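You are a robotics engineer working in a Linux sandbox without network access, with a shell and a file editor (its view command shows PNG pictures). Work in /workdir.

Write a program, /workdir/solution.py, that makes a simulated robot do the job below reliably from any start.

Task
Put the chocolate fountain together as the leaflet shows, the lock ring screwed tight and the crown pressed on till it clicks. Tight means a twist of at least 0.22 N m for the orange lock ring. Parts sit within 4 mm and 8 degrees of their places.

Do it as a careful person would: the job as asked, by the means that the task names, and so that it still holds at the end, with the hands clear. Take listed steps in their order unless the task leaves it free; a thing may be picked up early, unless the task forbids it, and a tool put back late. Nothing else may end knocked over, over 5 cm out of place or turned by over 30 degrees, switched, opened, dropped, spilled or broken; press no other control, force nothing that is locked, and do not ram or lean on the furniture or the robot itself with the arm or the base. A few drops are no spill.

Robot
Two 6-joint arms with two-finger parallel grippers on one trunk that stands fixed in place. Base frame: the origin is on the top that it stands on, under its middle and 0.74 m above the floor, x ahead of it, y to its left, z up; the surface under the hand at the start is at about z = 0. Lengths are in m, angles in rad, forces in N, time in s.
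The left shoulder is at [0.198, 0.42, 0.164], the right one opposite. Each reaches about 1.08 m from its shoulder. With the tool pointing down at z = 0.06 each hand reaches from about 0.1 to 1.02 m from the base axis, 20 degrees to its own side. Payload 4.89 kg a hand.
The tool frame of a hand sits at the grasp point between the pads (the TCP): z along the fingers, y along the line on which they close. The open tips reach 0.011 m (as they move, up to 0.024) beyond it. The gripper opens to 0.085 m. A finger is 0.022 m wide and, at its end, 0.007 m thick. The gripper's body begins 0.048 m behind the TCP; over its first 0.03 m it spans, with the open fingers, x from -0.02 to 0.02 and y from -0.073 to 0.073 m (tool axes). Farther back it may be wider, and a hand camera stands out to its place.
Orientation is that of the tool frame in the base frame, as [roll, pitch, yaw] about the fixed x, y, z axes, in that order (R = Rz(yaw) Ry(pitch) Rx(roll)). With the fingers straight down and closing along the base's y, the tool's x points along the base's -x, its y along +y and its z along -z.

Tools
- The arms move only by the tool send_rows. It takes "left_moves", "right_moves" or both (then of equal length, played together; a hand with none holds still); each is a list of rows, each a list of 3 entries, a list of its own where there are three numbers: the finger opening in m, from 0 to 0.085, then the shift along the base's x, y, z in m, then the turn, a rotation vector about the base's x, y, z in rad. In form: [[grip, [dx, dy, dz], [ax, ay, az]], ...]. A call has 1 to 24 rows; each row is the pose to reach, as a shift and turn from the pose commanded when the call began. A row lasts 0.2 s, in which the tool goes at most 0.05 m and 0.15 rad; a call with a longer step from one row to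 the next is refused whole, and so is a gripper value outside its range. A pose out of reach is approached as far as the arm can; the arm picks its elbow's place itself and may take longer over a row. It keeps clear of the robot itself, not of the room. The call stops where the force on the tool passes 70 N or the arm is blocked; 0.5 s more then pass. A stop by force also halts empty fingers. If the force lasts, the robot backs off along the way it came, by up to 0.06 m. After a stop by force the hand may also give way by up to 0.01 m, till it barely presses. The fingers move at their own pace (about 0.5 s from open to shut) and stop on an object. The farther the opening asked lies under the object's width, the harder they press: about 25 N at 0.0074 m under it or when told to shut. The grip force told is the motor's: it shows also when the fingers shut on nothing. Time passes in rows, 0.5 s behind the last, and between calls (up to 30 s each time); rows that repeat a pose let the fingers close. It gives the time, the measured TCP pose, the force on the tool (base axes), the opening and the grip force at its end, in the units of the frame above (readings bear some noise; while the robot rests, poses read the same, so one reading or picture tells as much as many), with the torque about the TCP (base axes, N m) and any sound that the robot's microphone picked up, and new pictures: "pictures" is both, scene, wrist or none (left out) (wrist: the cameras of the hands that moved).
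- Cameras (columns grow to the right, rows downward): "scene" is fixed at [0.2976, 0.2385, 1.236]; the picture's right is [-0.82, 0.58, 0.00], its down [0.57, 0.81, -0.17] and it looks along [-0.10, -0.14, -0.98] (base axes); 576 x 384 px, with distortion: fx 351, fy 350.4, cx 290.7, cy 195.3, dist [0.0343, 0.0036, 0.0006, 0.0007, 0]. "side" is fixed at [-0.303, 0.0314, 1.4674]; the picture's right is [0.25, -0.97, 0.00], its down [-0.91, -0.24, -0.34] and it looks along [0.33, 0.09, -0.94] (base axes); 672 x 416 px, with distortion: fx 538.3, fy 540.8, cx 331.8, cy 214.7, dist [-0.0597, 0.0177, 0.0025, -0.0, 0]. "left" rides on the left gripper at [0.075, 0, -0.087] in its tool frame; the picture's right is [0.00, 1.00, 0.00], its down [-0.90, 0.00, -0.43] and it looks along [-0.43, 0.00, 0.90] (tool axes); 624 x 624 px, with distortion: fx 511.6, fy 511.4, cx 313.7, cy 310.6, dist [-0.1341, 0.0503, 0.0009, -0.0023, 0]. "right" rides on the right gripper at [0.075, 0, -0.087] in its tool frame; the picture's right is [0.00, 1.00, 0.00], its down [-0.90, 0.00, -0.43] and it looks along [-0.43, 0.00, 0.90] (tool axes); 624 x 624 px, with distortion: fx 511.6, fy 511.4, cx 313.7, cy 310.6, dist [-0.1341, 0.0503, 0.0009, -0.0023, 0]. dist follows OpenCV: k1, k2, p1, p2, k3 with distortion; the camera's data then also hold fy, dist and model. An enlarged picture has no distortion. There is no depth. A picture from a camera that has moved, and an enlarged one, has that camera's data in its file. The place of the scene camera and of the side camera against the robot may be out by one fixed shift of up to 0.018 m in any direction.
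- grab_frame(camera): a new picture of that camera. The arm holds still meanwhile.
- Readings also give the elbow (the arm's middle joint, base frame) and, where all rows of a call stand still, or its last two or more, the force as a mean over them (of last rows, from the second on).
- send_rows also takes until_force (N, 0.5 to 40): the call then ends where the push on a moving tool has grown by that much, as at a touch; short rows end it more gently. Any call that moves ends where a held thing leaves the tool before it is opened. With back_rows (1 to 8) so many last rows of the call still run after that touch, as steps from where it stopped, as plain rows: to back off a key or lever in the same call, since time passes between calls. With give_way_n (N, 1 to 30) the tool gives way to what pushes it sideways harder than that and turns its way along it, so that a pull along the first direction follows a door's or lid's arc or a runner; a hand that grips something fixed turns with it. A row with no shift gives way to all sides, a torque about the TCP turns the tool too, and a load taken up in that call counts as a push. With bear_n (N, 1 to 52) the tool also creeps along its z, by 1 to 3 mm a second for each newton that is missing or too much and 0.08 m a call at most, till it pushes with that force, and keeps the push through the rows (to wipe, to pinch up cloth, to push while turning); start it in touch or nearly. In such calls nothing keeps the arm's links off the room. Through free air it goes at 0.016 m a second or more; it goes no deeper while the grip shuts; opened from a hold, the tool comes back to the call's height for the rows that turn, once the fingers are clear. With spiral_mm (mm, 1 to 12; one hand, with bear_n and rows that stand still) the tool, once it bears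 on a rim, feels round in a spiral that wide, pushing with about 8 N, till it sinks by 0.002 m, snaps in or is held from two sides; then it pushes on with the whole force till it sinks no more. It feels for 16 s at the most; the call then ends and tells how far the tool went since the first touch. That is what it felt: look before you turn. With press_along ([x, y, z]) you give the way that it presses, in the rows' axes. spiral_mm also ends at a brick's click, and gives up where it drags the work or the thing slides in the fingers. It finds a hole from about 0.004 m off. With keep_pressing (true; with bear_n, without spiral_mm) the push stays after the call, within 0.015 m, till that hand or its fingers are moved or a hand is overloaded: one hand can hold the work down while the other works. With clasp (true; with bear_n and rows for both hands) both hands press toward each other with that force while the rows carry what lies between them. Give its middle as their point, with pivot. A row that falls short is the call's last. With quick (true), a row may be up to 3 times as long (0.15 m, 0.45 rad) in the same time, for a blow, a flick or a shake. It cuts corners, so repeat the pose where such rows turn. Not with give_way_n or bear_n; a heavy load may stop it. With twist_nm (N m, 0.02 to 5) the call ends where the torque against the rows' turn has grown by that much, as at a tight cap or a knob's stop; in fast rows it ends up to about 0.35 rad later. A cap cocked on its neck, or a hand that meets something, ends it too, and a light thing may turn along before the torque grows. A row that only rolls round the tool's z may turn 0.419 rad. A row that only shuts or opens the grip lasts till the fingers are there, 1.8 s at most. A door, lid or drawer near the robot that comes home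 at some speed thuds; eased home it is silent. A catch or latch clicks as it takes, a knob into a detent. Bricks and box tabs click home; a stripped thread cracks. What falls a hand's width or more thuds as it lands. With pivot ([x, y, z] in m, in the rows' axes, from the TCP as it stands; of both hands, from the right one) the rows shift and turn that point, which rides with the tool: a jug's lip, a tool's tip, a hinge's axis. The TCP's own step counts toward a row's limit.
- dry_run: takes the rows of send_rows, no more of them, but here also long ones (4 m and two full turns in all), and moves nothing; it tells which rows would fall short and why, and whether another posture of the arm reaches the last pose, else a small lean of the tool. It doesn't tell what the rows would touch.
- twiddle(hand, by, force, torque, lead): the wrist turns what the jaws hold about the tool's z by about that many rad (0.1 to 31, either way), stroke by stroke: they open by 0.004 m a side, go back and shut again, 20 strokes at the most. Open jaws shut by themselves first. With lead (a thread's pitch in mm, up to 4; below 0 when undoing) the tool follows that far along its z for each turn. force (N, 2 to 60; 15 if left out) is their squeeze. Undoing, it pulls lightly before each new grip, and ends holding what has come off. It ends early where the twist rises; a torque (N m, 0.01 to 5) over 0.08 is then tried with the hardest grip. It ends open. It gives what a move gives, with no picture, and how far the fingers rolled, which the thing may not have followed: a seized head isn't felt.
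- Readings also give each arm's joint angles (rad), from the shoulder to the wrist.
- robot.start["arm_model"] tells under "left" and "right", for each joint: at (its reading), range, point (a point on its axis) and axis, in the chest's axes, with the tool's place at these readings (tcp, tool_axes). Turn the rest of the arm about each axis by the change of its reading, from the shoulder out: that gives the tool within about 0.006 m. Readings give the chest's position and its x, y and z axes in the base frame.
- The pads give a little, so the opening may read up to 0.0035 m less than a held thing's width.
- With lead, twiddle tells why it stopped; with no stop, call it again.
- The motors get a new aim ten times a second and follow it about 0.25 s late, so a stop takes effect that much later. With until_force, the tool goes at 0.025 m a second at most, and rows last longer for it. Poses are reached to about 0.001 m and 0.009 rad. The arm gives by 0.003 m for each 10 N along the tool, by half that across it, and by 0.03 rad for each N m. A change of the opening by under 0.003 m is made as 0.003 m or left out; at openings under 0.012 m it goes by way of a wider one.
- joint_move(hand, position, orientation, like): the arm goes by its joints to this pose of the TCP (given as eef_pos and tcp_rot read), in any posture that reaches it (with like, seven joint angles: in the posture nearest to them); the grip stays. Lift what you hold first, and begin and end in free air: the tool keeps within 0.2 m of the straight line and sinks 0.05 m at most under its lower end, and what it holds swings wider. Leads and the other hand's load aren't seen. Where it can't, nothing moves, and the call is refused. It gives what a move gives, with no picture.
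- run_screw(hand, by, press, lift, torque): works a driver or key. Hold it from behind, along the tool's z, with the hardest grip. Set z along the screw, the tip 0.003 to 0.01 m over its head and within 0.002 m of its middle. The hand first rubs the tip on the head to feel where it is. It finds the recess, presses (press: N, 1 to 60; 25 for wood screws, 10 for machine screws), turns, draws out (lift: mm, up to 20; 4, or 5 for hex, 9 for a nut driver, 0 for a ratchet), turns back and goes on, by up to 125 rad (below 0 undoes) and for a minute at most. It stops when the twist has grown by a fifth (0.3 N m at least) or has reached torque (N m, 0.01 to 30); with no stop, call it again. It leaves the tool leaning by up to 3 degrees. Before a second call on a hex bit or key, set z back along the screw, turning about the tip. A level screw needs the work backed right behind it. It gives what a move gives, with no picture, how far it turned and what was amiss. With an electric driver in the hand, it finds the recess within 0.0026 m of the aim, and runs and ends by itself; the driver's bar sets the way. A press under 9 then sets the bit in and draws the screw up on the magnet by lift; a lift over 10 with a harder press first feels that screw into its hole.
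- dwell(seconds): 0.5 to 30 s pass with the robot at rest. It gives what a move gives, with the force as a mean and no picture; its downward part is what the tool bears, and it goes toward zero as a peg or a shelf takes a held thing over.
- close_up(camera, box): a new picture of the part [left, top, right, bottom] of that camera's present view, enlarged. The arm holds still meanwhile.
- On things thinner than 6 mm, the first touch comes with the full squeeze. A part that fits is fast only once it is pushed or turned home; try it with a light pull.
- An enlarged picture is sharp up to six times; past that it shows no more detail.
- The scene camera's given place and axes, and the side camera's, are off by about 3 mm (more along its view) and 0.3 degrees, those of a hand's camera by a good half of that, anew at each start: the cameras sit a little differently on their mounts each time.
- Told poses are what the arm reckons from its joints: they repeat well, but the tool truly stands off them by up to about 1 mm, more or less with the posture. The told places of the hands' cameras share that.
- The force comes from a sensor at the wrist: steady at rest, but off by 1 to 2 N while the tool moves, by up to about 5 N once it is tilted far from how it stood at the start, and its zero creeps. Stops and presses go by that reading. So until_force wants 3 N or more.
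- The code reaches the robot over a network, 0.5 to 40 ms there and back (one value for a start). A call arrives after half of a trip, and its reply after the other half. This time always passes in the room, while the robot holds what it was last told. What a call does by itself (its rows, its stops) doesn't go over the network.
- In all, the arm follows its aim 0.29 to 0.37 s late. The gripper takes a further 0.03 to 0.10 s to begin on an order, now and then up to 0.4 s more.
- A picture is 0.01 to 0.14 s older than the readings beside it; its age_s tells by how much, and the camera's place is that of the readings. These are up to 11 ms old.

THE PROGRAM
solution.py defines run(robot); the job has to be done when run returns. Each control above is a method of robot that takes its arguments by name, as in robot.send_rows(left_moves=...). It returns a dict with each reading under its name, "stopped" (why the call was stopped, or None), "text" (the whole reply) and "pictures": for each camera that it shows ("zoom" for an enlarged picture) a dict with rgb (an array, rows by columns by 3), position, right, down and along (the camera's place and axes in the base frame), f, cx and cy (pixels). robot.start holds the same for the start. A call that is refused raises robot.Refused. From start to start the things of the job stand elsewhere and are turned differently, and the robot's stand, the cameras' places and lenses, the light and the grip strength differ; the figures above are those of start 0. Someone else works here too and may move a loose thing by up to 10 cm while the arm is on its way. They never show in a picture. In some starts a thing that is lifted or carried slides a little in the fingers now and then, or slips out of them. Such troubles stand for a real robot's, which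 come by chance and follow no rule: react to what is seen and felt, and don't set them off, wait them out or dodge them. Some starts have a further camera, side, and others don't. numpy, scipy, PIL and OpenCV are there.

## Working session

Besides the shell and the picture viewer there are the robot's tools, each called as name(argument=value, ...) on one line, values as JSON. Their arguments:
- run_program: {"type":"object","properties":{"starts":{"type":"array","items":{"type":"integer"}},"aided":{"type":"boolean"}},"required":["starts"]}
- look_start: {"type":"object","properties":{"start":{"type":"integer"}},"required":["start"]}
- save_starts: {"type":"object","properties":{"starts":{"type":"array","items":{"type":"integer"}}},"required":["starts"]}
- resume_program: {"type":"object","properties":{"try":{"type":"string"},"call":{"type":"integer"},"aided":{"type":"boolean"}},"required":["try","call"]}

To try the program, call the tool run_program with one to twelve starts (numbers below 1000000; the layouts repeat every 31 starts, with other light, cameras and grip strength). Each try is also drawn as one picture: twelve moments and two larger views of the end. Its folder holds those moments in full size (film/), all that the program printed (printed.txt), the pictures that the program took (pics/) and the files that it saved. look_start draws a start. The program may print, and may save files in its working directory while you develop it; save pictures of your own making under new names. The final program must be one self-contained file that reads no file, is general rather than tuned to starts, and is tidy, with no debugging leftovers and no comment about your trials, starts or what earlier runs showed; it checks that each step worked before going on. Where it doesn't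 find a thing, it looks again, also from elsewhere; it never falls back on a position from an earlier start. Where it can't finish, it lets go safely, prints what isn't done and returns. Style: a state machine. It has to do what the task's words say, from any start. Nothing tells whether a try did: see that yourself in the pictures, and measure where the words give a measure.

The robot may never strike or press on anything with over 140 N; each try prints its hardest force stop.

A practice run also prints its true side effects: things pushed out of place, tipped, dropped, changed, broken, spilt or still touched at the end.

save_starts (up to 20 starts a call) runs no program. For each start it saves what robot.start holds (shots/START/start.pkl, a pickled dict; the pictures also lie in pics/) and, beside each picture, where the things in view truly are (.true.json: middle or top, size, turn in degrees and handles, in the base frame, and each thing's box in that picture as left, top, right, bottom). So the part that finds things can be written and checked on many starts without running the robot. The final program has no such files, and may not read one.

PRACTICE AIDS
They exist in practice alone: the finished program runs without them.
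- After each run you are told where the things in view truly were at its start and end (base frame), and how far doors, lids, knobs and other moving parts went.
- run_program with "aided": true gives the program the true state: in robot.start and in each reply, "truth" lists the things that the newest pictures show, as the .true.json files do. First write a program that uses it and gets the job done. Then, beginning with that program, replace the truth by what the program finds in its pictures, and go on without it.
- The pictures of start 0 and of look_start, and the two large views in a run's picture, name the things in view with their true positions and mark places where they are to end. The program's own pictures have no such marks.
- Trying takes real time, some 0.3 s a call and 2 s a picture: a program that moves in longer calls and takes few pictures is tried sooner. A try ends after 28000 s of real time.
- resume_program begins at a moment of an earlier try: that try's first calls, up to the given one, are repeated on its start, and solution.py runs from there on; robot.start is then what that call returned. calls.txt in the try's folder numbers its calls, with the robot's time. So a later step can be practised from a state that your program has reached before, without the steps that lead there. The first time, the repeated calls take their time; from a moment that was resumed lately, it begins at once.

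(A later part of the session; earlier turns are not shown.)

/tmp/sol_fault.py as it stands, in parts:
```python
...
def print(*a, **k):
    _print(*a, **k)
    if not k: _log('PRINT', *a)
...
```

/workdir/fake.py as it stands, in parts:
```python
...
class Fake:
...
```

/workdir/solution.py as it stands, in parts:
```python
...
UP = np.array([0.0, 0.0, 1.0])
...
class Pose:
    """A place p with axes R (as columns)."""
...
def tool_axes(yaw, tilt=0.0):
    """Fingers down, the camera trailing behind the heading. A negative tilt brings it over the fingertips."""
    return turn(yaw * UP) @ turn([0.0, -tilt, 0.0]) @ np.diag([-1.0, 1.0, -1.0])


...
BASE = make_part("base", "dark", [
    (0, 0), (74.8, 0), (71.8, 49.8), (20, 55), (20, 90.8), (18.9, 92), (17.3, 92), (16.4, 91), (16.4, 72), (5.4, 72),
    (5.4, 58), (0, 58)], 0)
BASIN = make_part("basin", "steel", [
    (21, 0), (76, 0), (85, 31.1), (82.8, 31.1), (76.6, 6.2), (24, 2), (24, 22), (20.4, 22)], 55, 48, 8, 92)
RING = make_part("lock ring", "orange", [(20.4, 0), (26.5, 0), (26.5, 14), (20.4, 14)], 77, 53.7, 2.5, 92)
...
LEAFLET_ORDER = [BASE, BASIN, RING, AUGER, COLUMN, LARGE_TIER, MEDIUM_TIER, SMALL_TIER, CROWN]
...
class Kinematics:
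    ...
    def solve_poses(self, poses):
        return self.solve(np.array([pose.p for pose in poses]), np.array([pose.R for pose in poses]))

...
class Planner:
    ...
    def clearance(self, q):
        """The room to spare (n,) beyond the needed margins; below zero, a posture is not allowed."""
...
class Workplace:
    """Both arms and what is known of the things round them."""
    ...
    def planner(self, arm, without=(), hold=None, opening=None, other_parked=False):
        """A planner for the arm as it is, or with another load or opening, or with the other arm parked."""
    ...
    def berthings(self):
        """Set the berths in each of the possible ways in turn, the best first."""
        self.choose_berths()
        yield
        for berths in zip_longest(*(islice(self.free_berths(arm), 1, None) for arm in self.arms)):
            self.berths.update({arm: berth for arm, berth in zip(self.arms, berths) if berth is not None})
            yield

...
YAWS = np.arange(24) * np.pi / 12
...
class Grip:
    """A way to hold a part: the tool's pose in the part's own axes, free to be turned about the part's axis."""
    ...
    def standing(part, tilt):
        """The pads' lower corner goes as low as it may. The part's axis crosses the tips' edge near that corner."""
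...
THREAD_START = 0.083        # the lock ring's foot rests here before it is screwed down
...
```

```bash
cd /workdir; awk '/== tighten/{f=1} f' runs/042_start29/log.txt | head -14 | cut -c1-200; grep -n "no way" -B6 runs/042_start29/log.txt | head -30 | cut -c1-200; cat src/20_robot_model.py; ls -d runs/*_start29 runs/*_start401 runs/*_start91 runs/*_start339 2>/dev/null
```

```text
== tighten lock ring t=337.8 call=109 cpu=105 
  110 t=341.3  r11 [78,[19.7,75.3,-69.5]]  -> [74.2,171.8,165.2] [-3.133,0.0,-1.833] F[0.9,1.3,-0.4] M[-0.18,0.11,-0.01] w0.0777 g0.0  
  111 t=342.1  r1 [78,[0.0,0.0,0.0]] {'pictures': 'wrist'} -> [74.5,171.7,165.4] [-3.135,0.002,-1.834] F[0.7,1.3,-0.4] M[-0.17,0.1,-0.01] w0.0777 g0.0  
   fit#28 match_fountain fountain e=0.66 c=0.85 d=0.12 p=[ 74.6 171.5  -0.2] moved=[ 0.   0.3 -0.2] lean=0.0 true_err [ 0.6 -0.5 -0.2] tilt 0
   fit#29 measure_fitted lock ring e=0.89 c=0.85 d=0.38 p=[ 74.3 172.2  82.3] moved=[-0.2  1.   5.3] lean=0.1 true_err [ 0.3  0.2 -0.7] tilt 0
  112 t=344.1  r5 [78,[0.1,-0.2,-40.4]]  -> [74.7,172.0,125.0] [-3.142,-0.003,-1.834] F[0.9,0.7,0.8] M[-0.09,0.11,-0.01] w0.0777 g0.1  
  113 t=346.3  r8 [78,[-0.1,-0.6,-20.0]] {'until_force': 6} -> [75.0,171.0,105.2] [3.136,0.002,-1.834] F[1.1,1.1,0.4] M[-0.16,0.16,-0.02] w0.0777 g0.1  
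  114 t=407.9 twiddle r  {'hand': 'right','by': 20,'force': 15,'torque': 0.06,'lead': 3.0} -> [74.3,171.1,100.2] [3.142,0.005,-1.838] F[1.7,1.3,0.4] M[-0.18,0.25,-0.01] w0.0672 g0.0 the twist at the w
  115 t=409.3  r2 [50,[0.0,0.0,0.0]]  -> [74.3,171.1,100.5] [3.142,0.005,-1.838] F[3.0,0.0,1.6] M[-0.1,0.62,-0.14] w0.0531 g17.7  
  116 t=410.1  r1 [50,[0.0,0.0,0.0]] {'bear_n': 8} -> [74.3,171.1,100.4] [-3.14,0.007,-1.848] F[0.3,-0.8,6.9] M[-0.07,0.35,0.19] w0.0531 g18.2  
  117 t=411.0  r1 [50,[0.0,0.0,0.0]] {'bear_n': 8} -> [74.3,171.1,100.4] [-3.14,0.007,-1.868] F[0.5,0.3,5.7] M[-0.2,-0.07,0.29] w0.0531 g18.7  
  118 t=411.8  r1 [50,[0.0,0.0,0.0]] {'bear_n': 8} -> [74.2,171.1,100.4] [-3.14,0.009,-1.883] F[0.3,-1.2,7.2] M[-0.06,0.26,0.34] w0.0531 g18.4  
  119 t=412.6  r1 [50,[0.0,0.0,0.0]] {'bear_n': 8} -> [74.3,171.1,100.3] [-3.14,0.008,-1.899] F[0.7,-1.3,7.2] M[-0.11,0.21,0.41] w0.0531 g18.4  
  120 t=413.5  r1 [50,[0.0,0.0,0.0]] {'bear_n': 8} -> [74.3,171.2,100.3] [-3.14,0.005,-1.92] F[1.2,-2.4,9.9] M[-0.23,0.15,0.48] w0.0531 g18.4  
71-   fit#11 match_fountain fountain e=0.82 c=0.90 d=0.23 p=[ 73.9 170.4   0.1] moved=[-0.5 -1.2  0.1] lean=0.0 true_err [-0.1 -1.6  0.1] tilt 0
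72-  51 t=171.0  r12 [85,[-52.2,18.2,29.8]]  -> [32.2,196.1,222.4] [3.141,0.429,2.616] F[1.6,0.3,-0.6] M[-0.02,0.14,-0.06] w0.0852 g0.0  
73-  52 t=171.9  r1 [85,[0.0,0.0,0.0]] {'pictures': 'wrist'} -> [32.4,196.2,222.4] [-3.14,0.429,2.618] F[1.4,0.4,-0.5] M[-0.03,0.12,-0.07] w0.0852 g0.0  
74-   fit#12 match_fountain fountain e=0.78 c=0.93 d=0.32 p=[ 73.6 171.4  -0.2] moved=[-0.8 -0.2 -0.2] lean=0.0 true_err [-0.4 -0.6 -0.2] tilt 0
75-   calibrated right [0.51 0.47 0.41] [-0.8  0.   0. ] [ 73.8   0.4 -86.9] base [ 74.4 171.4   0. ]
76-== approach basin t=171.9 call=52 cpu=51 right tilt -28 gap 0.012 at [0.332 0.453 0.032] spot None
77:PRINT basin: the right arm finds no way
--
489-  287 t=835.2  r11 [65,[-77.6,21.5,79.3]]  -> [-0.7,190.1,367.8] [3.141,0.58,2.883] F[2.0,0.2,-0.4] M[-0.03,0.16,-0.02] w0.066 g0.0  
490-  288 t=836.0  r1 [65,[0.0,0.0,0.0]] {'pictures': 'wrist'} -> [-0.7,190.0,367.8] [3.141,0.578,2.883] F[1.9,0.3,-0.3] M[-0.04,0.16,-0.03] w0.066 g0.0  
491-   fit#82 match_fountain fountain e=0.75 c=0.67 d=0.35 p=[ 74.4 170.8   0.4] moved=[-0.1  0.3  0.4] lean=0.0 true_err [ 0.4 -0.2  0.4] tilt 0
492-   fit#83 measure_fitted crown e=0.76 c=0.83 d=0.58 p=[ 74.4 170.9 205. ] moved=[-0.1  0.4  1. ] lean=0.2 true_err [ 0.5 -0.   0. ] tilt 0
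493-== press crown t=836.0 call=288 cpu=166 
494-  289 t=840.1  l13 [72,[241.0,-93.3,-191.8]]  -> [435.0,657.2,409.2] [3.138,0.004,-2.272] F[-0.2,0.0,1.6] M[0.0,-0.05,-0.01] w0.072 g0.0  
495:PRINT crown: the right arm finds no way
--
498-== inspect crown t=841.2 call=290 cpu=167 
499-  291 t=842.1  r1 [65,[0.5,0.3,-0.4]]  -> [0.3,190.4,367.7] [3.141,0.578,2.883] F[1.9,0.0,-0.6] M[-0.02,0.14,-0.01] w0.066 g0.1  
500-  292 t=842.9  r1 [65,[0.0,0.0,0.0]] {'pictures': 'wrist'} -> [0.3,190.4,367.7] [3.141,0.578,2.883] F[2.0,-0.1,-0.5] M[-0.01,0.16,0.0] w0.066 g0.0  
501-   fit#84 match_fountain fountain e=0.76 c=0.62 d=0.35 p=[ 74.4 170.8   0.4] moved=[ 0.  -0.   0.4] lean=0.0 true_err [ 0.4 -0.2  0.4] tilt 0
502-   fit#85 measure_fitted crown e=0.77 c=0.80 d=0.58 p=[ 74.3 170.9 205.2] moved=[-0.1  0.1  1.2] lean=0.2 true_err [ 0.4 -0.   0.2] tilt 0
503-== press crown t=842.9 call=292 cpu=168 
504:PRINT crown: the right arm finds no way
--
507-== inspect crown t=846.5 call=293 cpu=169 
508-  294 t=847.4  r1 [65,[-0.5,-0.1,-0.4]]  -> [0.4,190.7,366.6] [-3.135,0.585,2.878] F[1.7,0.0,-0.1] M[-0.01,0.15,0.0] w0.066 g0.0  
509-  295 t=848.2  r1 [65,[0.0,0.0,0.0]] {'pictures': 'wrist'} -> [0.4,190.7,366.4] [-3.135,0.585,2.878] F[1.8,0.1,-0.1] M[-0.02,0.15,-0.01] w0.066 g0.1  
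510-   fit#86 match_fountain fountain e=0.78 c=0.62 d=0.34 p=[ 74.7 171.    0.3] moved=[0.2 0.2 0.3] lean=0.0 true_err [ 0.7 -0.   0.3] tilt 0
511-   fit#87 measure_fitted crown e=0.77 c=0.83 d=0.58 p=[ 74.6 171.1 205.2] moved=[0.2 0.3 1.2] lean=0.2 true_err [0.6 0.1 0.2] tilt 0
512-== press crown t=848.2 call=295 cpu=170 


# ------------------------------------------------------------------------------------------ the robot's shape

SHOULDER_HEIGHT, UPPER_ARM, FOREARM, WRIST_SIDE, WRIST_LINK, HAND_LENGTH = 0.164, 0.425, 0.392, 0.134, 0.1, 0.2422
JOINT_MARGIN = 0.06
FULL_OPENING = 0.085
PAD_HALF_WIDTH = 0.011
GAZE = 0.22                 # the middle of what the fingers leave free of a picture lies this far from the tool's z

# The outline (x, z) of the hand's underside between the fingers, in the tool frame.
UNDERSIDE = MM * np.array([(-55, -82), (-20, -78), (-20, -48), (20, -48), (20, -78), (98, -78)])

# The camera mast between the arms as capsules (starts, ends, radii): its foot, its neck, its pole and its plate.
MAST = (np.array([[(0, 0, 0), (0, 0, 0.03), (0, 0, 0.09)] + [(-0.15, y, 0.099) for y in (-0.018, 0, 0.018)]]),
        np.array([[(0, 0, 0.03), (0, 0, 0.07), (-0.22, 0, 1)] + [(0.066, y, 0.099) for y in (-0.018, 0, 0.018)]]),
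        np.array([0.053, 0.04, 0.025, 0.012, 0.012, 0.012]))


def fingertip(opening):
    """How far the fingertips reach beyond the TCP: the fingers swing on links 57 mm long."""
    return 0.011 + 0.94 * (np.sqrt(0.05715 ** 2 - (opening / 2 - 0.0049) ** 2) - 0.043)


def hand_spheres(opening):
    """Spheres (x, y, z, radius) that cover the hand, in the tool frame."""
    half, tip = opening / 2, fingertip(opening)
    spheres = [(0, 0, z, 0.04) for z in (-0.125, -0.16, -0.2)]
    spheres += [(0.081, 0, -0.098, 0.024), (0.05, 0, -0.112, 0.015), (-0.04, 0, -0.1, 0.026), (0, 0, -0.072, 0.024)]
    for side in (-1, 1):
        spheres += [(0, side * 0.03, -0.072, 0.024), (0, side * 0.055, -0.068, 0.022),
                    (0, side * (half / 2 + 0.037), -0.046, 0.02), (0, side * (half + 0.02), tip - 0.046, 0.018),
                    (0, side * (half + 0.006), tip - 0.022, 0.014), (0.006, side * (half + 0.003), tip - 0.005, 0.007),
                    (-0.006, side * (half + 0.003), tip - 0.005, 0.007)]
    return np.array(spheres)


def finger_blocks(opening):
    """The corners of convex blocks that cover the fingers, in the tool frame."""
    half, tip = opening / 2, fingertip(opening)
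    sections = [(0.012, [(half - 0.001, tip + 0.001), (half + 0.009, tip + 0.001), (half - 0.001, -0.06),
                         (half + 0.02, -0.06)]),
                (0.014, [(half + 0.004, tip - 0.012), (half + 0.016, tip - 0.012), (half + 0.02, tip - 0.04),
                         (half + 0.004, tip - 0.04)]),
                (0.02, [(half, tip - 0.04), (half + 0.028, tip - 0.036), (half / 2 + 0.058, -0.046), (0.075, -0.07),
                        (0.004, -0.06)])]
    return [np.array([(x, side * y, z) for y, z in section for x in (-depth, depth)])
            for depth, section in sections for side in (-1, 1)]


class Kinematics:
    """One six-joint arm in its working posture: elbow up, wrist outward. The two arms mirror each other."""

    def __init__(self, model):
        self.foot = flat(model["point"][0])
        self.mirror = -np.sign(self.foot[1])
        self.limits = self.six(model["range"])

    @staticmethod
    def six(values):
        """The robot tells of seven joints, of which the third is fixed."""
        return np.delete(np.array(values, float), 2, axis=0)

    def _heading(self, q1):
        ahead = np.stack([np.cos(q1), self.mirror * np.sin(q1), 0 * q1], axis=-1)
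        return ahead, self.mirror * np.cross(UP, ahead)

    def solve(self, places, axes):
        """Joint angles (n, 6) for tool poses; a row is NaN where its pose is out of reach."""
        tool_x, tool_z = axes[..., 0], axes[..., 2]
        wrist = places - HAND_LENGTH * tool_z - self.foot
        with np.errstate(invalid="ignore"):
            q1 = np.arctan2(self.mirror * wrist[:, 1], wrist[:, 0]) - np.arcsin(WRIST_SIDE / length(wrist[:, :2]))
            ahead, side = self._heading(q1)
            dip = np.arctan2(-dot(tool_z, ahead), -tool_z[..., 2])
            link = np.cos(dip)[:, None] * ahead - np.sin(dip)[:, None] * UP
            out = dot(wrist, ahead) - WRIST_LINK * np.cos(dip)
            high = wrist[:, 2] - SHOULDER_HEIGHT + WRIST_LINK * np.sin(dip)
            q3 = np.arccos((out ** 2 + high ** 2 - UPPER_ARM ** 2 - FOREARM ** 2) / (2 * UPPER_ARM * FOREARM))
            q2 = np.arctan2(out, high) - np.arctan2(FOREARM * np.sin(q3), UPPER_ARM + FOREARM * np.cos(q3))
            q5 = np.arccos(dot(tool_z, side))
            q6 = np.arctan2(-self.mirror * dot(tool_x, np.cross(tool_z, link)), -dot(tool_x, link))
        q = np.stack([q1, q2, q3, q2 + q3 - dip, q5, q6], axis=1)
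        usable = np.all((q > self.limits[:, 0] + JOINT_MARGIN) & (q < self.limits[:, 1] - JOINT_MARGIN), axis=1)
        usable &= (length(wrist[:, :2]) > WRIST_SIDE + 0.012) & (q3 > 0.25) & (np.abs(q5 - np.pi / 2) < 1.25)
        q[~usable] = np.nan
        return q

    def solve_poses(self, poses):
        return self.solve(np.array([pose.p for pose in poses]), np.array([pose.R for pose in poses]))

    def forward(self, q):
        """Tool places, tool axes and the links' capsules (starts, ends, radii) for joint angles (n, 6).

        The capsules are: foot, base, shoulder, upper arm, forearm, elbow and the two wrist links.
        """
        q1, q2, q3, q4, q5, q6 = (q[:, [i]] for i in range(6))
        ahead, side = self._heading(q1[:, 0])
        foot = self.foot + 0 * ahead
        shoulder = foot + SHOULDER_HEIGHT * UP
        elbow = shoulder + UPPER_ARM * (np.sin(q2) * ahead + np.cos(q2) * UP)
        wrist = elbow + FOREARM * (np.sin(q2 + q3) * ahead + np.cos(q2 + q3) * UP)
        dip = q2 + q3 - q4
        link = np.cos(dip) * ahead - np.sin(dip) * UP
        tool_z = np.cos(q5) * side - np.sin(q5) * (np.sin(dip) * ahead + np.cos(dip) * UP)
        tool_x = -np.cos(q6) * link - self.mirror * np.sin(q6) * np.cross(tool_z, link)
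        knee = wrist + WRIST_SIDE * side
        places = knee + WRIST_LINK * link + HAND_LENGTH * tool_z
        capsules = [(foot, foot + 0.02 * UP, 0.075), (foot + 0.06 * UP, foot + 0.184 * UP, 0.06),
                    (shoulder + 0.038 * side, shoulder + 0.158 * side, 0.06),
                    (shoulder + 0.138 * side, elbow + 0.138 * side, 0.05),
                    (elbow + 0.007 * side, wrist + 0.007 * side, 0.038),
                    (elbow + 0.02 * side, elbow + 0.155 * side, 0.06),
                    (wrist - 0.013 * side, wrist + 0.127 * side, 0.04),
                    (knee - 0.01 * link, knee + 0.11 * link, 0.04)]
        starts, ends, radii = zip(*capsules)
        axes = np.stack([tool_x, np.cross(tool_z, tool_x), tool_z], axis=2)
        return places, axes, (np.stack(starts, axis=1), np.stack(ends, axis=1), np.array(radii))


def beads(capsules, which, count):
    """Spheres strung along some of the capsules: centres (n, spheres, 3) and radii."""
    starts, ends, radii = capsules
    share = np.linspace(0, 1, count)[None, None, :, None]
    centres = starts[:, which, None] * (1 - share) + ends[:, which, None] * share
    return centres.reshape(len(starts), -1, 3), np.repeat(radii[which], count)


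def gaps_to_capsules(centres, radii, capsules, which=slice(None)):
    """The least gap (n,) between spheres and capsules."""
    starts, ends, thickness = capsules
    distance = segment_distance(centres, starts[:, which], ends[:, which])
    return (distance - radii[:, None] - thickness[which]).min(axis=(1, 2))


def screened(eye, points, centres, radii):
    """Does one of the spheres lie between the eye and each of the points?"""
    along = unit(points - eye) @ (centres - eye).T
    near = dot(centres - eye, centres - eye) - along ** 2 < radii ** 2
    return np.any(near & (along > 0) & (along < length(points - eye)[:, None]), axis=1)
runs/016_start91
runs/018_start29
runs/019_start29
runs/020_start29
runs/027_start339
runs/028_start401
runs/042_start29
```

```bash
cd /workdir; cat > t_ringroom2.py <<'EOF'
import sys, json, glob, numpy as np, solution as S, fake
from solution import *
s=29
for c in ([0.074,0.172,0],):
  for fitted,height in (([BASE,BASIN],THREAD_START+Grip.standing(RING,0.0).tool.p[2]),(list(LEAFLET_ORDER[:-1]),0.2513)):
    f=fake.Fake(s,S.Kinematics); shop=Workplace(f)
    c=np.array(c); shop.places={BASE:Pose(c)}; shop.fitted=fitted
    shop.bounds[1]=[1.0,1.1]
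    poses=[Pose(c+height*UP,tool_axes(y)) for y in YAWS]
    for _ in shop.berthings():
        out=[]
        for arm in shop.arms:
            pl=shop.planner(arm,[BASE],opening=.078,other_parked=True)
            j=arm.kinematics.solve_poses(poses); cl=pl.clearance(j)
            out.append(f'{arm.name} berth {np.round(np.degrees(shop.berths[arm][0]))} n={int((cl>0).sum())} max={cl.max()*1000:.0f}')
        print(height,out)
EOF
python3 t_ringroom2.py; grep -n "^ *[0-9]* t=[0-9.]* *l" runs/042_start29/log.txt | cut -c1-140
```

```text
0.1056806567698453 ['left berth -11.0 n=23 max=52', 'right berth -35.0 n=0 max=-56']
0.1056806567698453 ['left berth -11.0 n=23 max=52', 'right berth -20.0 n=0 max=-56']
0.1056806567698453 ['left berth -11.0 n=23 max=52', 'right berth -5.0 n=0 max=-56']
0.1056806567698453 ['left berth -11.0 n=23 max=52', 'right berth 15.0 n=0 max=-56']
0.1056806567698453 ['left berth -11.0 n=23 max=52', 'right berth 35.0 n=0 max=-56']
0.1056806567698453 ['left berth -11.0 n=23 max=52', 'right berth 50.0 n=0 max=-56']
0.2513 ['left berth -11.0 n=23 max=54', 'right berth -35.0 n=0 max=-24']
0.2513 ['left berth -11.0 n=23 max=54', 'right berth -20.0 n=0 max=-24']
0.2513 ['left berth -11.0 n=23 max=54', 'right berth -5.0 n=0 max=-24']
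0.2513 ['left berth -11.0 n=23 max=54', 'right berth 15.0 n=0 max=-24']
0.2513 ['left berth -11.0 n=23 max=54', 'right berth 35.0 n=0 max=-24']
0.2513 ['left berth -11.0 n=23 max=54', 'right berth 50.0 n=0 max=-24']
2:  1 t=3.1  l12 [85,[-235.3,9.6,302.9]]  -> [416.4,407.3,600.6] [-3.137,0.002,-2.791] F[0.0,0.3,0.0] M[-0.04,0.0,0.01] w0.0852 g0.1  
6:  5 t=22.4  l10 [85,[-128.5,120.7,-143.3]]  -> [287.9,527.7,457.8] [3.136,-0.222,-2.36] F[-0.5,-0.7,-0.2] M[0.08,-0.04,0.02] w0.0852 g0.0 
7:  6 t=23.2  l1 [85,[0.0,0.0,0.0]] {'pictures': 'wrist'} -> [288.1,527.6,457.8] [3.134,-0.218,-2.36] F[-0.5,-1.0,-0.4] M[0.11,-0.04,0.01] w
22:  17 t=73.7  l22 [85,[-45.3,-275.6,-0.2]]  -> [242.8,252.7,457.1] [-2.99,0.017,1.441] F[-0.1,-0.3,-0.9] M[0.05,0.03,0.01] w0.0852 g0.1  
23:  18 t=78.7  l22 [85,[-178.9,-79.9,-266.0]]  -> [63.6,172.5,191.6] [-3.138,0.138,-0.259] F[-1.0,-0.5,-0.5] M[0.06,-0.11,0.02] w0.0852 g0.
24:  19 t=79.5  l1 [85,[0.0,0.0,0.0]] {'pictures': 'wrist'} -> [63.7,172.5,191.7] [-3.14,0.136,-0.257] F[-1.0,-0.6,-0.5] M[0.07,-0.11,0.02] 
26:  20 t=83.8  l17 [85,[9.4,-15.6,84.3]]  -> [73.7,157.4,275.8] [3.142,-0.021,1.307] F[-0.5,0.9,0.5] M[-0.13,-0.07,0.0] w0.0852 g0.1  
27:  21 t=84.6  l1 [85,[0.0,0.0,0.0]] {'pictures': 'wrist'} -> [73.7,157.4,276.0] [-3.14,-0.021,1.307] F[-0.5,0.6,0.5] M[-0.1,-0.07,0.0] w0.
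29:  22 t=89.2  l19 [85,[15.7,12.1,-84.9]]  -> [89.6,168.8,190.8] [-3.14,0.127,3.141] F[-0.2,0.3,2.1] M[-0.05,-0.03,-0.01] w0.0852 g0.1  
30:  23 t=90.1  l1 [85,[0.0,0.0,0.0]] {'pictures': 'wrist'} -> [89.6,168.9,190.4] [-3.14,0.127,3.14] F[-0.4,0.3,1.6] M[-0.04,-0.05,0.0] w0.0
32:  24 t=94.4  l17 [85,[-13.2,13.6,85.6]]  -> [76.0,182.8,275.9] [3.135,-0.014,-1.571] F[0.2,0.3,0.3] M[-0.04,0.02,0.01] w0.0852 g0.1  
33:  25 t=95.2  l1 [85,[0.0,0.0,0.0]] {'pictures': 'wrist'} -> [76.1,182.7,275.8] [3.135,-0.014,-1.572] F[0.2,0.3,0.2] M[-0.05,0.02,-0.01] w
37:  26 t=100.0  l19 [78,[78.0,335.6,-165.9]]  -> [153.6,518.4,110.3] [-3.138,-0.738,-2.354] F[-2.3,-1.8,-0.9] M[0.08,-0.13,0.1] w0.0783 g0.
38:  27 t=100.8  l1 [78,[0.0,0.0,0.0]] {'pictures': 'wrist'} -> [153.7,518.3,110.4] [-3.138,-0.735,-2.354] F[-2.3,-1.7,-1.0] M[0.09,-0.13,0.
41:  28 t=102.5  l5 [78,[1.6,-0.8,-53.5]]  -> [155.5,517.4,56.7] [-3.138,-0.736,-2.354] F[-2.1,-2.4,-0.5] M[0.18,-0.15,0.04] w0.0783 g0.0  
42:  29 t=104.9  l9 [78,[-0.2,0.1,-31.8]] {'until_force': 5} -> [155.6,517.7,24.8] [3.133,-0.733,-2.356] F[-1.8,-2.0,-1.0] M[0.1,-0.09,0.05]
43:  30 t=105.8  l1 [78,[0.0,0.0,0.0]] {'pictures': 'wrist'} -> [155.6,517.7,24.9] [3.133,-0.733,-2.356] F[-2.0,-1.8,-1.0] M[0.08,-0.1,0.07]
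46:  31 t=107.7  l2 [0,[0.0,0.0,0.0]]  -> [155.7,517.8,25.0] [3.133,-0.733,-2.356] F[-2.0,-1.8,-0.8] M[0.1,-0.1,0.05] w0.0531 g41.0  
47:  32 t=109.8  l7 [0,[0.0,0.0,35.0]]  -> [155.5,517.3,60.4] [3.133,-0.733,-2.356] F[-1.8,-1.7,-1.3] M[0.06,-0.06,0.06] w0.0531 g40.7  
48:  33 t=111.4  l5 [0,[0.2,0.5,49.6]]  -> [155.4,517.6,109.4] [3.133,-0.733,-2.356] F[-2.1,-2.1,-1.8] M[0.07,-0.07,0.04] w0.0531 g40.2  
50:  34 t=114.8  l13 [0,[252.4,-84.1,156.4]]  -> [407.4,433.4,266.9] [3.141,-0.731,2.883] F[-2.8,-2.4,-3.6] M[0.29,0.15,-0.17] w0.0531 g41.0
51:  35 t=118.1  l13 [0,[47.0,-341.0,-157.2]]  -> [454.5,93.0,109.2] [-3.136,-0.73,2.091] F[-1.9,-1.2,-2.1] M[0.28,-0.01,-0.11] w0.0531 g40.
52:  36 t=118.9  l1 [0,[0.0,0.0,0.0]] {'pictures': 'wrist'} -> [454.5,93.2,109.3] [-3.136,-0.73,2.091] F[-1.8,-1.1,-2.0] M[0.26,-0.01,-0.09]
54:  37 t=120.8  l5 [0,[-0.1,-1.1,-44.8]]  -> [455.1,92.2,63.9] [3.136,-0.731,2.098] F[-2.1,-1.5,-2.0] M[0.28,-0.04,-0.13] w0.0531 g40.5  
55:  38 t=123.4  l10 [0,[-0.7,-0.1,-31.4]] {'until_force': 5} -> [454.4,92.0,32.9] [-3.135,-0.732,2.091] F[-2.0,-1.3,-2.0] M[0.27,-0.04,-0.1
56:  39 t=125.9  l12 [0,[0.0,0.1,-11.4]] {'until_force': 3} -> [454.7,91.7,25.5] [-3.14,-0.733,2.095] F[-1.4,-1.2,-1.3] M[0.24,-0.01,-0.06] 
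57:  40 t=127.2  l2 [78,[0.0,0.0,0.0]]  -> [454.7,91.7,25.4] [-3.14,-0.733,2.095] F[-1.8,-1.1,-1.4] M[0.21,-0.03,-0.09] w0.078 g0.0  
58:  41 t=129.0  l6 [78,[0.0,0.0,60.0]]  -> [454.3,91.6,85.9] [-3.14,-0.731,2.094] F[-1.4,-1.3,-2.7] M[0.33,0.07,-0.07] w0.078 g0.0  
60:  42 t=147.8  l14 [78,[69.9,156.1,326.7]]  -> [523.7,248.2,412.6] [3.065,-0.539,2.644] F[-1.5,-1.5,-2.3] M[0.26,0.02,-0.07] w0.078 g0.1  
61:  43 t=151.3  l14 [78,[-89.3,409.5,-4.0]]  -> [434.7,657.8,409.0] [3.14,-0.005,-2.266] F[-0.4,0.7,0.4] M[-0.07,-0.06,0.0] w0.078 g0.0  
88:  58 t=216.1  l15 [72,[-102.0,-198.9,-293.2]]  -> [332.6,458.1,114.7] [-3.142,-0.159,-2.62] F[-0.1,-0.5,-0.2] M[0.06,0.0,0.02] w0.072 g0.
89:  59 t=217.0  l1 [72,[0.0,0.0,0.0]] {'pictures': 'wrist'} -> [332.7,458.2,114.8] [-3.142,-0.157,-2.62] F[-0.4,-0.5,-0.1] M[0.06,-0.04,0.0
92:  60 t=218.8  l5 [72,[-0.3,0.2,-51.5]]  -> [332.7,458.5,63.7] [-3.142,-0.157,-2.62] F[-0.3,0.0,0.1] M[-0.01,-0.03,0.03] w0.072 g0.1  
93:  61 t=221.2  l9 [72,[-0.3,-0.1,-32.4]] {'until_force': 5} -> [332.7,458.7,31.2] [-3.142,-0.157,-2.62] F[-0.2,-0.1,0.0] M[0.01,-0.01,0.02
94:  62 t=222.0  l1 [72,[0.0,0.0,0.0]] {'pictures': 'wrist'} -> [332.7,458.6,31.3] [-3.142,-0.157,-2.62] F[-0.4,0.2,-0.3] M[-0.04,-0.03,0.03
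97:  63 t=223.6  l2 [0,[0.0,0.0,0.0]]  -> [332.5,458.6,31.4] [3.142,-0.157,-2.613] F[-1.2,-0.6,1.4] M[-0.11,-0.19,-0.03] w0.0477 g40.3  
98:  64 t=225.7  l7 [0,[0.0,0.0,35.0]]  -> [332.4,458.4,66.4] [3.142,-0.157,-2.613] F[-0.3,-0.3,-2.6] M[0.04,-0.03,0.02] w0.0477 g40.2  
99:  65 t=227.3  l5 [0,[0.1,0.2,50.0]]  -> [332.0,458.5,116.3] [3.142,-0.157,-2.613] F[-0.5,0.2,-2.9] M[-0.05,-0.03,0.01] w0.0477 g40.3  
101:  66 t=231.3  l16 [0,[-29.1,-260.2,-0.7]]  -> [302.9,198.9,115.6] [-3.135,-0.154,2.62] F[-0.4,-0.3,-1.5] M[0.03,-0.04,0.03] w0.0477 g40.
102:  67 t=232.2  l1 [0,[0.0,0.0,0.0]] {'pictures': 'wrist'} -> [303.1,199.1,115.7] [-3.136,-0.154,2.62] F[-0.3,0.0,-1.7] M[0.0,-0.02,0.03] 
104:  68 t=234.4  l5 [0,[0.1,-1.1,-45.1]]  -> [303.2,197.5,70.6] [-3.14,-0.161,2.613] F[-0.8,-0.2,-2.4] M[0.03,-0.08,0.03] w0.0477 g40.4  
105:  69 t=237.3  l11 [0,[-0.0,0.5,-32.0]] {'until_force': 5} -> [303.4,197.6,38.0] [3.136,-0.155,2.621] F[-0.5,-0.3,-2.0] M[0.05,-0.04,0.02
106:  70 t=239.7  l11 [0,[-0.2,0.4,-10.4]] {'until_force': 3} -> [303.1,198.0,31.8] [-3.14,-0.161,2.622] F[-1.2,-0.4,-2.6] M[0.06,-0.13,0.01
107:  71 t=241.0  l2 [72,[0.0,0.0,0.0]]  -> [303.1,198.0,31.7] [-3.14,-0.161,2.622] F[-0.8,-0.6,-0.8] M[0.09,-0.07,0.01] w0.072 g0.1  
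108:  72 t=242.8  l6 [72,[0.0,0.0,60.0]]  -> [302.7,197.9,91.6] [-3.14,-0.161,2.622] F[-0.4,0.0,-1.1] M[0.01,-0.02,0.02] w0.072 g0.0  
110:  73 t=258.8  l22 [72,[131.7,459.8,317.1]]  -> [435.0,657.9,408.5] [-3.14,-0.003,-2.269] F[-0.3,0.0,0.0] M[0.0,-0.04,0.01] w0.072 g0.1  
462:  271 t=801.2  l13 [72,[-241.0,93.1,192.2]]  -> [193.4,751.0,600.5] [3.14,0.0,-1.571] F[-0.2,0.2,0.7] M[-0.02,-0.05,0.0] w0.072 g0.0  
494:  289 t=840.1  l13 [72,[241.0,-93.3,-191.8]]  -> [435.0,657.2,409.2] [3.138,0.004,-2.272] F[-0.2,0.0,1.6] M[0.0,-0.05,-0.01] w0.072 g0.0
```

```bash
cd /workdir; grep -n "^==\|PRINT\|INJECT" runs/042_start628/log.txt | tail -n 62 | head -45 | cut -c1-170; cat src/55_search.py
```

```text
182:== align column t=362.3 call=112 cpu=69 
186:== insert column t=363.1 call=113 cpu=70 
192:PRINT column: it stuck 14 mm above its seat
193:== recover column t=377.8 call=118 cpu=70 
195:== carry column t=381.2 call=119 cpu=70 
196:== set_down column t=381.2 call=119 cpu=70 
205:== choose column t=396.1 call=126 cpu=71 
206:== inspect auger t=396.1 call=126 cpu=71 
211:PRINT auger: fitted, +1.0 mm from its seat, leaning by 0.6 degrees
212:== choose auger t=400.5 call=128 cpu=73 
213:== approach column t=400.5 call=128 cpu=74 left tilt 9 gap 0.012 at [ 0.504 -0.087  0.137] spot None
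217:== reach column t=407.9 call=130 cpu=74 
222:== grasp column t=413.1 call=133 cpu=74 
226:== carry column t=418.3 call=136 cpu=74 
228:== align column t=421.8 call=137 cpu=75 
232:== insert column t=422.7 call=138 cpu=76 
240:PRINT column: it stuck 33 mm above its seat
241:== recover column t=454.1 call=145 cpu=76 
243:== set_down column t=457.2 call=146 cpu=76 
252:== choose column t=472.2 call=153 cpu=77 
253:== inspect auger t=472.2 call=153 cpu=77 
266:PRINT auger: it does not sit in its place
267:== recover auger t=490.0 call=159 cpu=83 
270:== choose auger t=494.9 call=161 cpu=83 
271:== approach auger t=494.9 call=161 cpu=84 left tilt 9 gap 0.012 at [0.412 0.232 0.215] spot None
276:PRINT auger: it is not where it was
277:== recover auger t=499.9 call=163 cpu=86 
279:== inspect auger t=502.6 call=164 cpu=86 
293:PRINT auger: it is not on the fountain
294:== search auger t=522.8 call=171 cpu=91 
326:PRINT auger: can't find the auger
327:== recover auger t=596.6 call=197 cpu=117 
329:== inspect auger t=599.6 call=198 cpu=117 
330:PRINT auger: the left camera does not get round the fountain
331:== recover auger t=599.6 call=198 cpu=118 
333:== inspect auger t=601.4 call=199 cpu=118 
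334:PRINT auger: the left camera does not get round the fountain
335:== recover auger t=601.4 call=199 cpu=119 
337:== inspect auger t=603.3 call=200 cpu=119 
338:PRINT auger: the left camera does not get round the fountain
339:== recover auger t=603.3 call=200 cpu=120 
341:== inspect auger t=605.2 call=201 cpu=120 
342:PRINT auger: the left camera does not get round the fountain
343:== recover auger t=605.2 call=201 cpu=121 
345:== inspect auger t=607.1 call=202 cpu=121 


# ------------------------------------------------------------------------------------------- finding the parts

@dataclass(eq=False)
class Offer:
    """A place where a part seems to be."""
    part: Part
    pose: Pose
    promise: float
    sure: bool


class Search:
    """Looks over the table with both hands' cameras for the parts whose places are not known."""

    LIKELY, SURE = 0.7, 1.12
    VIEWS = 10

    def __init__(self, shop):
        self.shop = shop
        self.offers = []
        self.checked = []       # (part, place) for what has been looked at from close by

    @property
    def missing(self):
        shop = self.shop
        return [part for part in LEAFLET_ORDER if part not in shop.places and part not in shop.fitted[1:]]

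    def run(self, interest, least):
        """Take at least so many views of the interesting cells, and go on till nothing is missing."""
        shop, table = self.shop, self.shop.table
        table.searched[:] = False
        views = []
        while len(views) < self.VIEWS:
            views.append(shop.overlook(interest * np.where(table.searched, 0.02, 1.0), views))
            shop.update_bounds()
            self.collect(views[-1])
            if len(views) >= least:
                shop.leaflet = shop.leaflet or table.find_leaflet(views)
                if shop.leaflet or len(views) >= 2 * least:
                    self.settle()
                    if not self.missing:
                        return
        raise Setback("can't find the " + ", ".join(part.name for part in self.missing))

    def collect(self, view):
        """A match promises less if it was half out of view, or if the part is not expected to lie."""
        table = self.shop.table
        cells = table.points[(length(table.points - view.camera.p) < SIGHT) & (table.work_area > 0)]
        for part in self.missing:
            fallen = part in self.shop.fallen
            matches = [match for floor in part.floors for match in view.scan(part, Pose(floor * UP), cells)[:3]]
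            if part.solid.slender:
                matches += view.scan_lying(part, cells)[:2]
            if fallen:
                tumbled = [match for rest in part.tumbles for match in view.scan(part, rest, cells)]
                matches += sorted(tumbled, key=merit_of, reverse=True)[:4]
            for rough in matches:
                match = view.locate_resting(part, rough.pose)
                promise = match.merit - 0.5 * max(0.8 - match.shown, 0) - 0.25 * (match.pose.lies and not fallen)
                sure = promise > self.SURE and not (fallen or part.solid.slender)
                if promise > self.LIKELY:
                    self.offers.append(Offer(part, match.pose, promise, sure))

    def has_room(self, part, middle):
        """Can the part be there? The leaflet shows pictures of the parts, and another part may have the place."""
        shop = self.shop
        if shop.leaflet is not None:
            x, y, _ = shop.leaflet.inward(middle)
            if x > -0.015 and abs(y) < LEAFLET_WIDTH / 2 + 0.015:
                return False
        return all(length(flat(middle - other.solid.middle(pose))) > other.solid.radius + 0.5 * part.solid.radius
                   for other, pose in shop.places.items())

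    def settle(self):
        """Take the best offers first. One that is not sure is checked from close by, and then competes anew."""
        places = self.shop.places
        while self.offers:
            offer = max(self.offers, key=lambda offer: offer.promise)
            self.offers.remove(offer)
            part, middle = offer.part, offer.part.solid.middle(offer.pose)
            if part in places or not self.has_room(part, middle):
                continue
            if offer.sure:
                places[part] = offer.pose
            elif all(length(middle - spot) > 0.01 for other, spot in self.checked if other is part):
                self.checked.append((part, middle))
                match = self.check(part, offer.pose)
                mirrors_table = part is COLUMN and match.pose.stands      # then only its edges tell
                if match.confirms if mirrors_table else match.merit > FOUND:
                    self.offers.append(Offer(part, match.pose, match.merit, sure=True))

    def check(self, part, pose):
        """Match a part anew in a slanting view from close by."""
        middle = part.solid.middle(pose)
        points = middle + (part.solid.radius + 0.01) * circle(8)
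        offers = []
        for arm in self.shop.arms:
            poses = [arm.gazing(middle, distance, yaw, slant) for yaw in np.arange(12) * np.pi / 6
                     for distance, slant in ((0.33, 0.45), (0.36, 0.25), (0.44, 0.4))]
            poses = [tool for tool in poses if tool.p[2] > CLUTTER_HEIGHT + 0.04]
            shares = self.shop.visible_shares(arm, poses, points, np.ones(len(points)))
            offers += [(share - length(tool.p - middle) - 0.05 * arm.way_to(tool), arm, tool)
                       for share, tool in zip(shares, poses) if share > 0.5]
        view = self.shop.look_from_best(offers)
        if view is None:
            return Match(pose)
        guesses = [pose]
        if part.tumbles and part in self.shop.fallen:
            guesses += [rest.shifted(flat(middle)) for rest in [ORIGIN] + part.tumbles]
        if part.solid.slender and pose.lies:
            guesses.append(pose.carry(part.solid.upside_down))
        return max((view.locate_resting(part, guess) for guess in guesses), key=merit_of)
```

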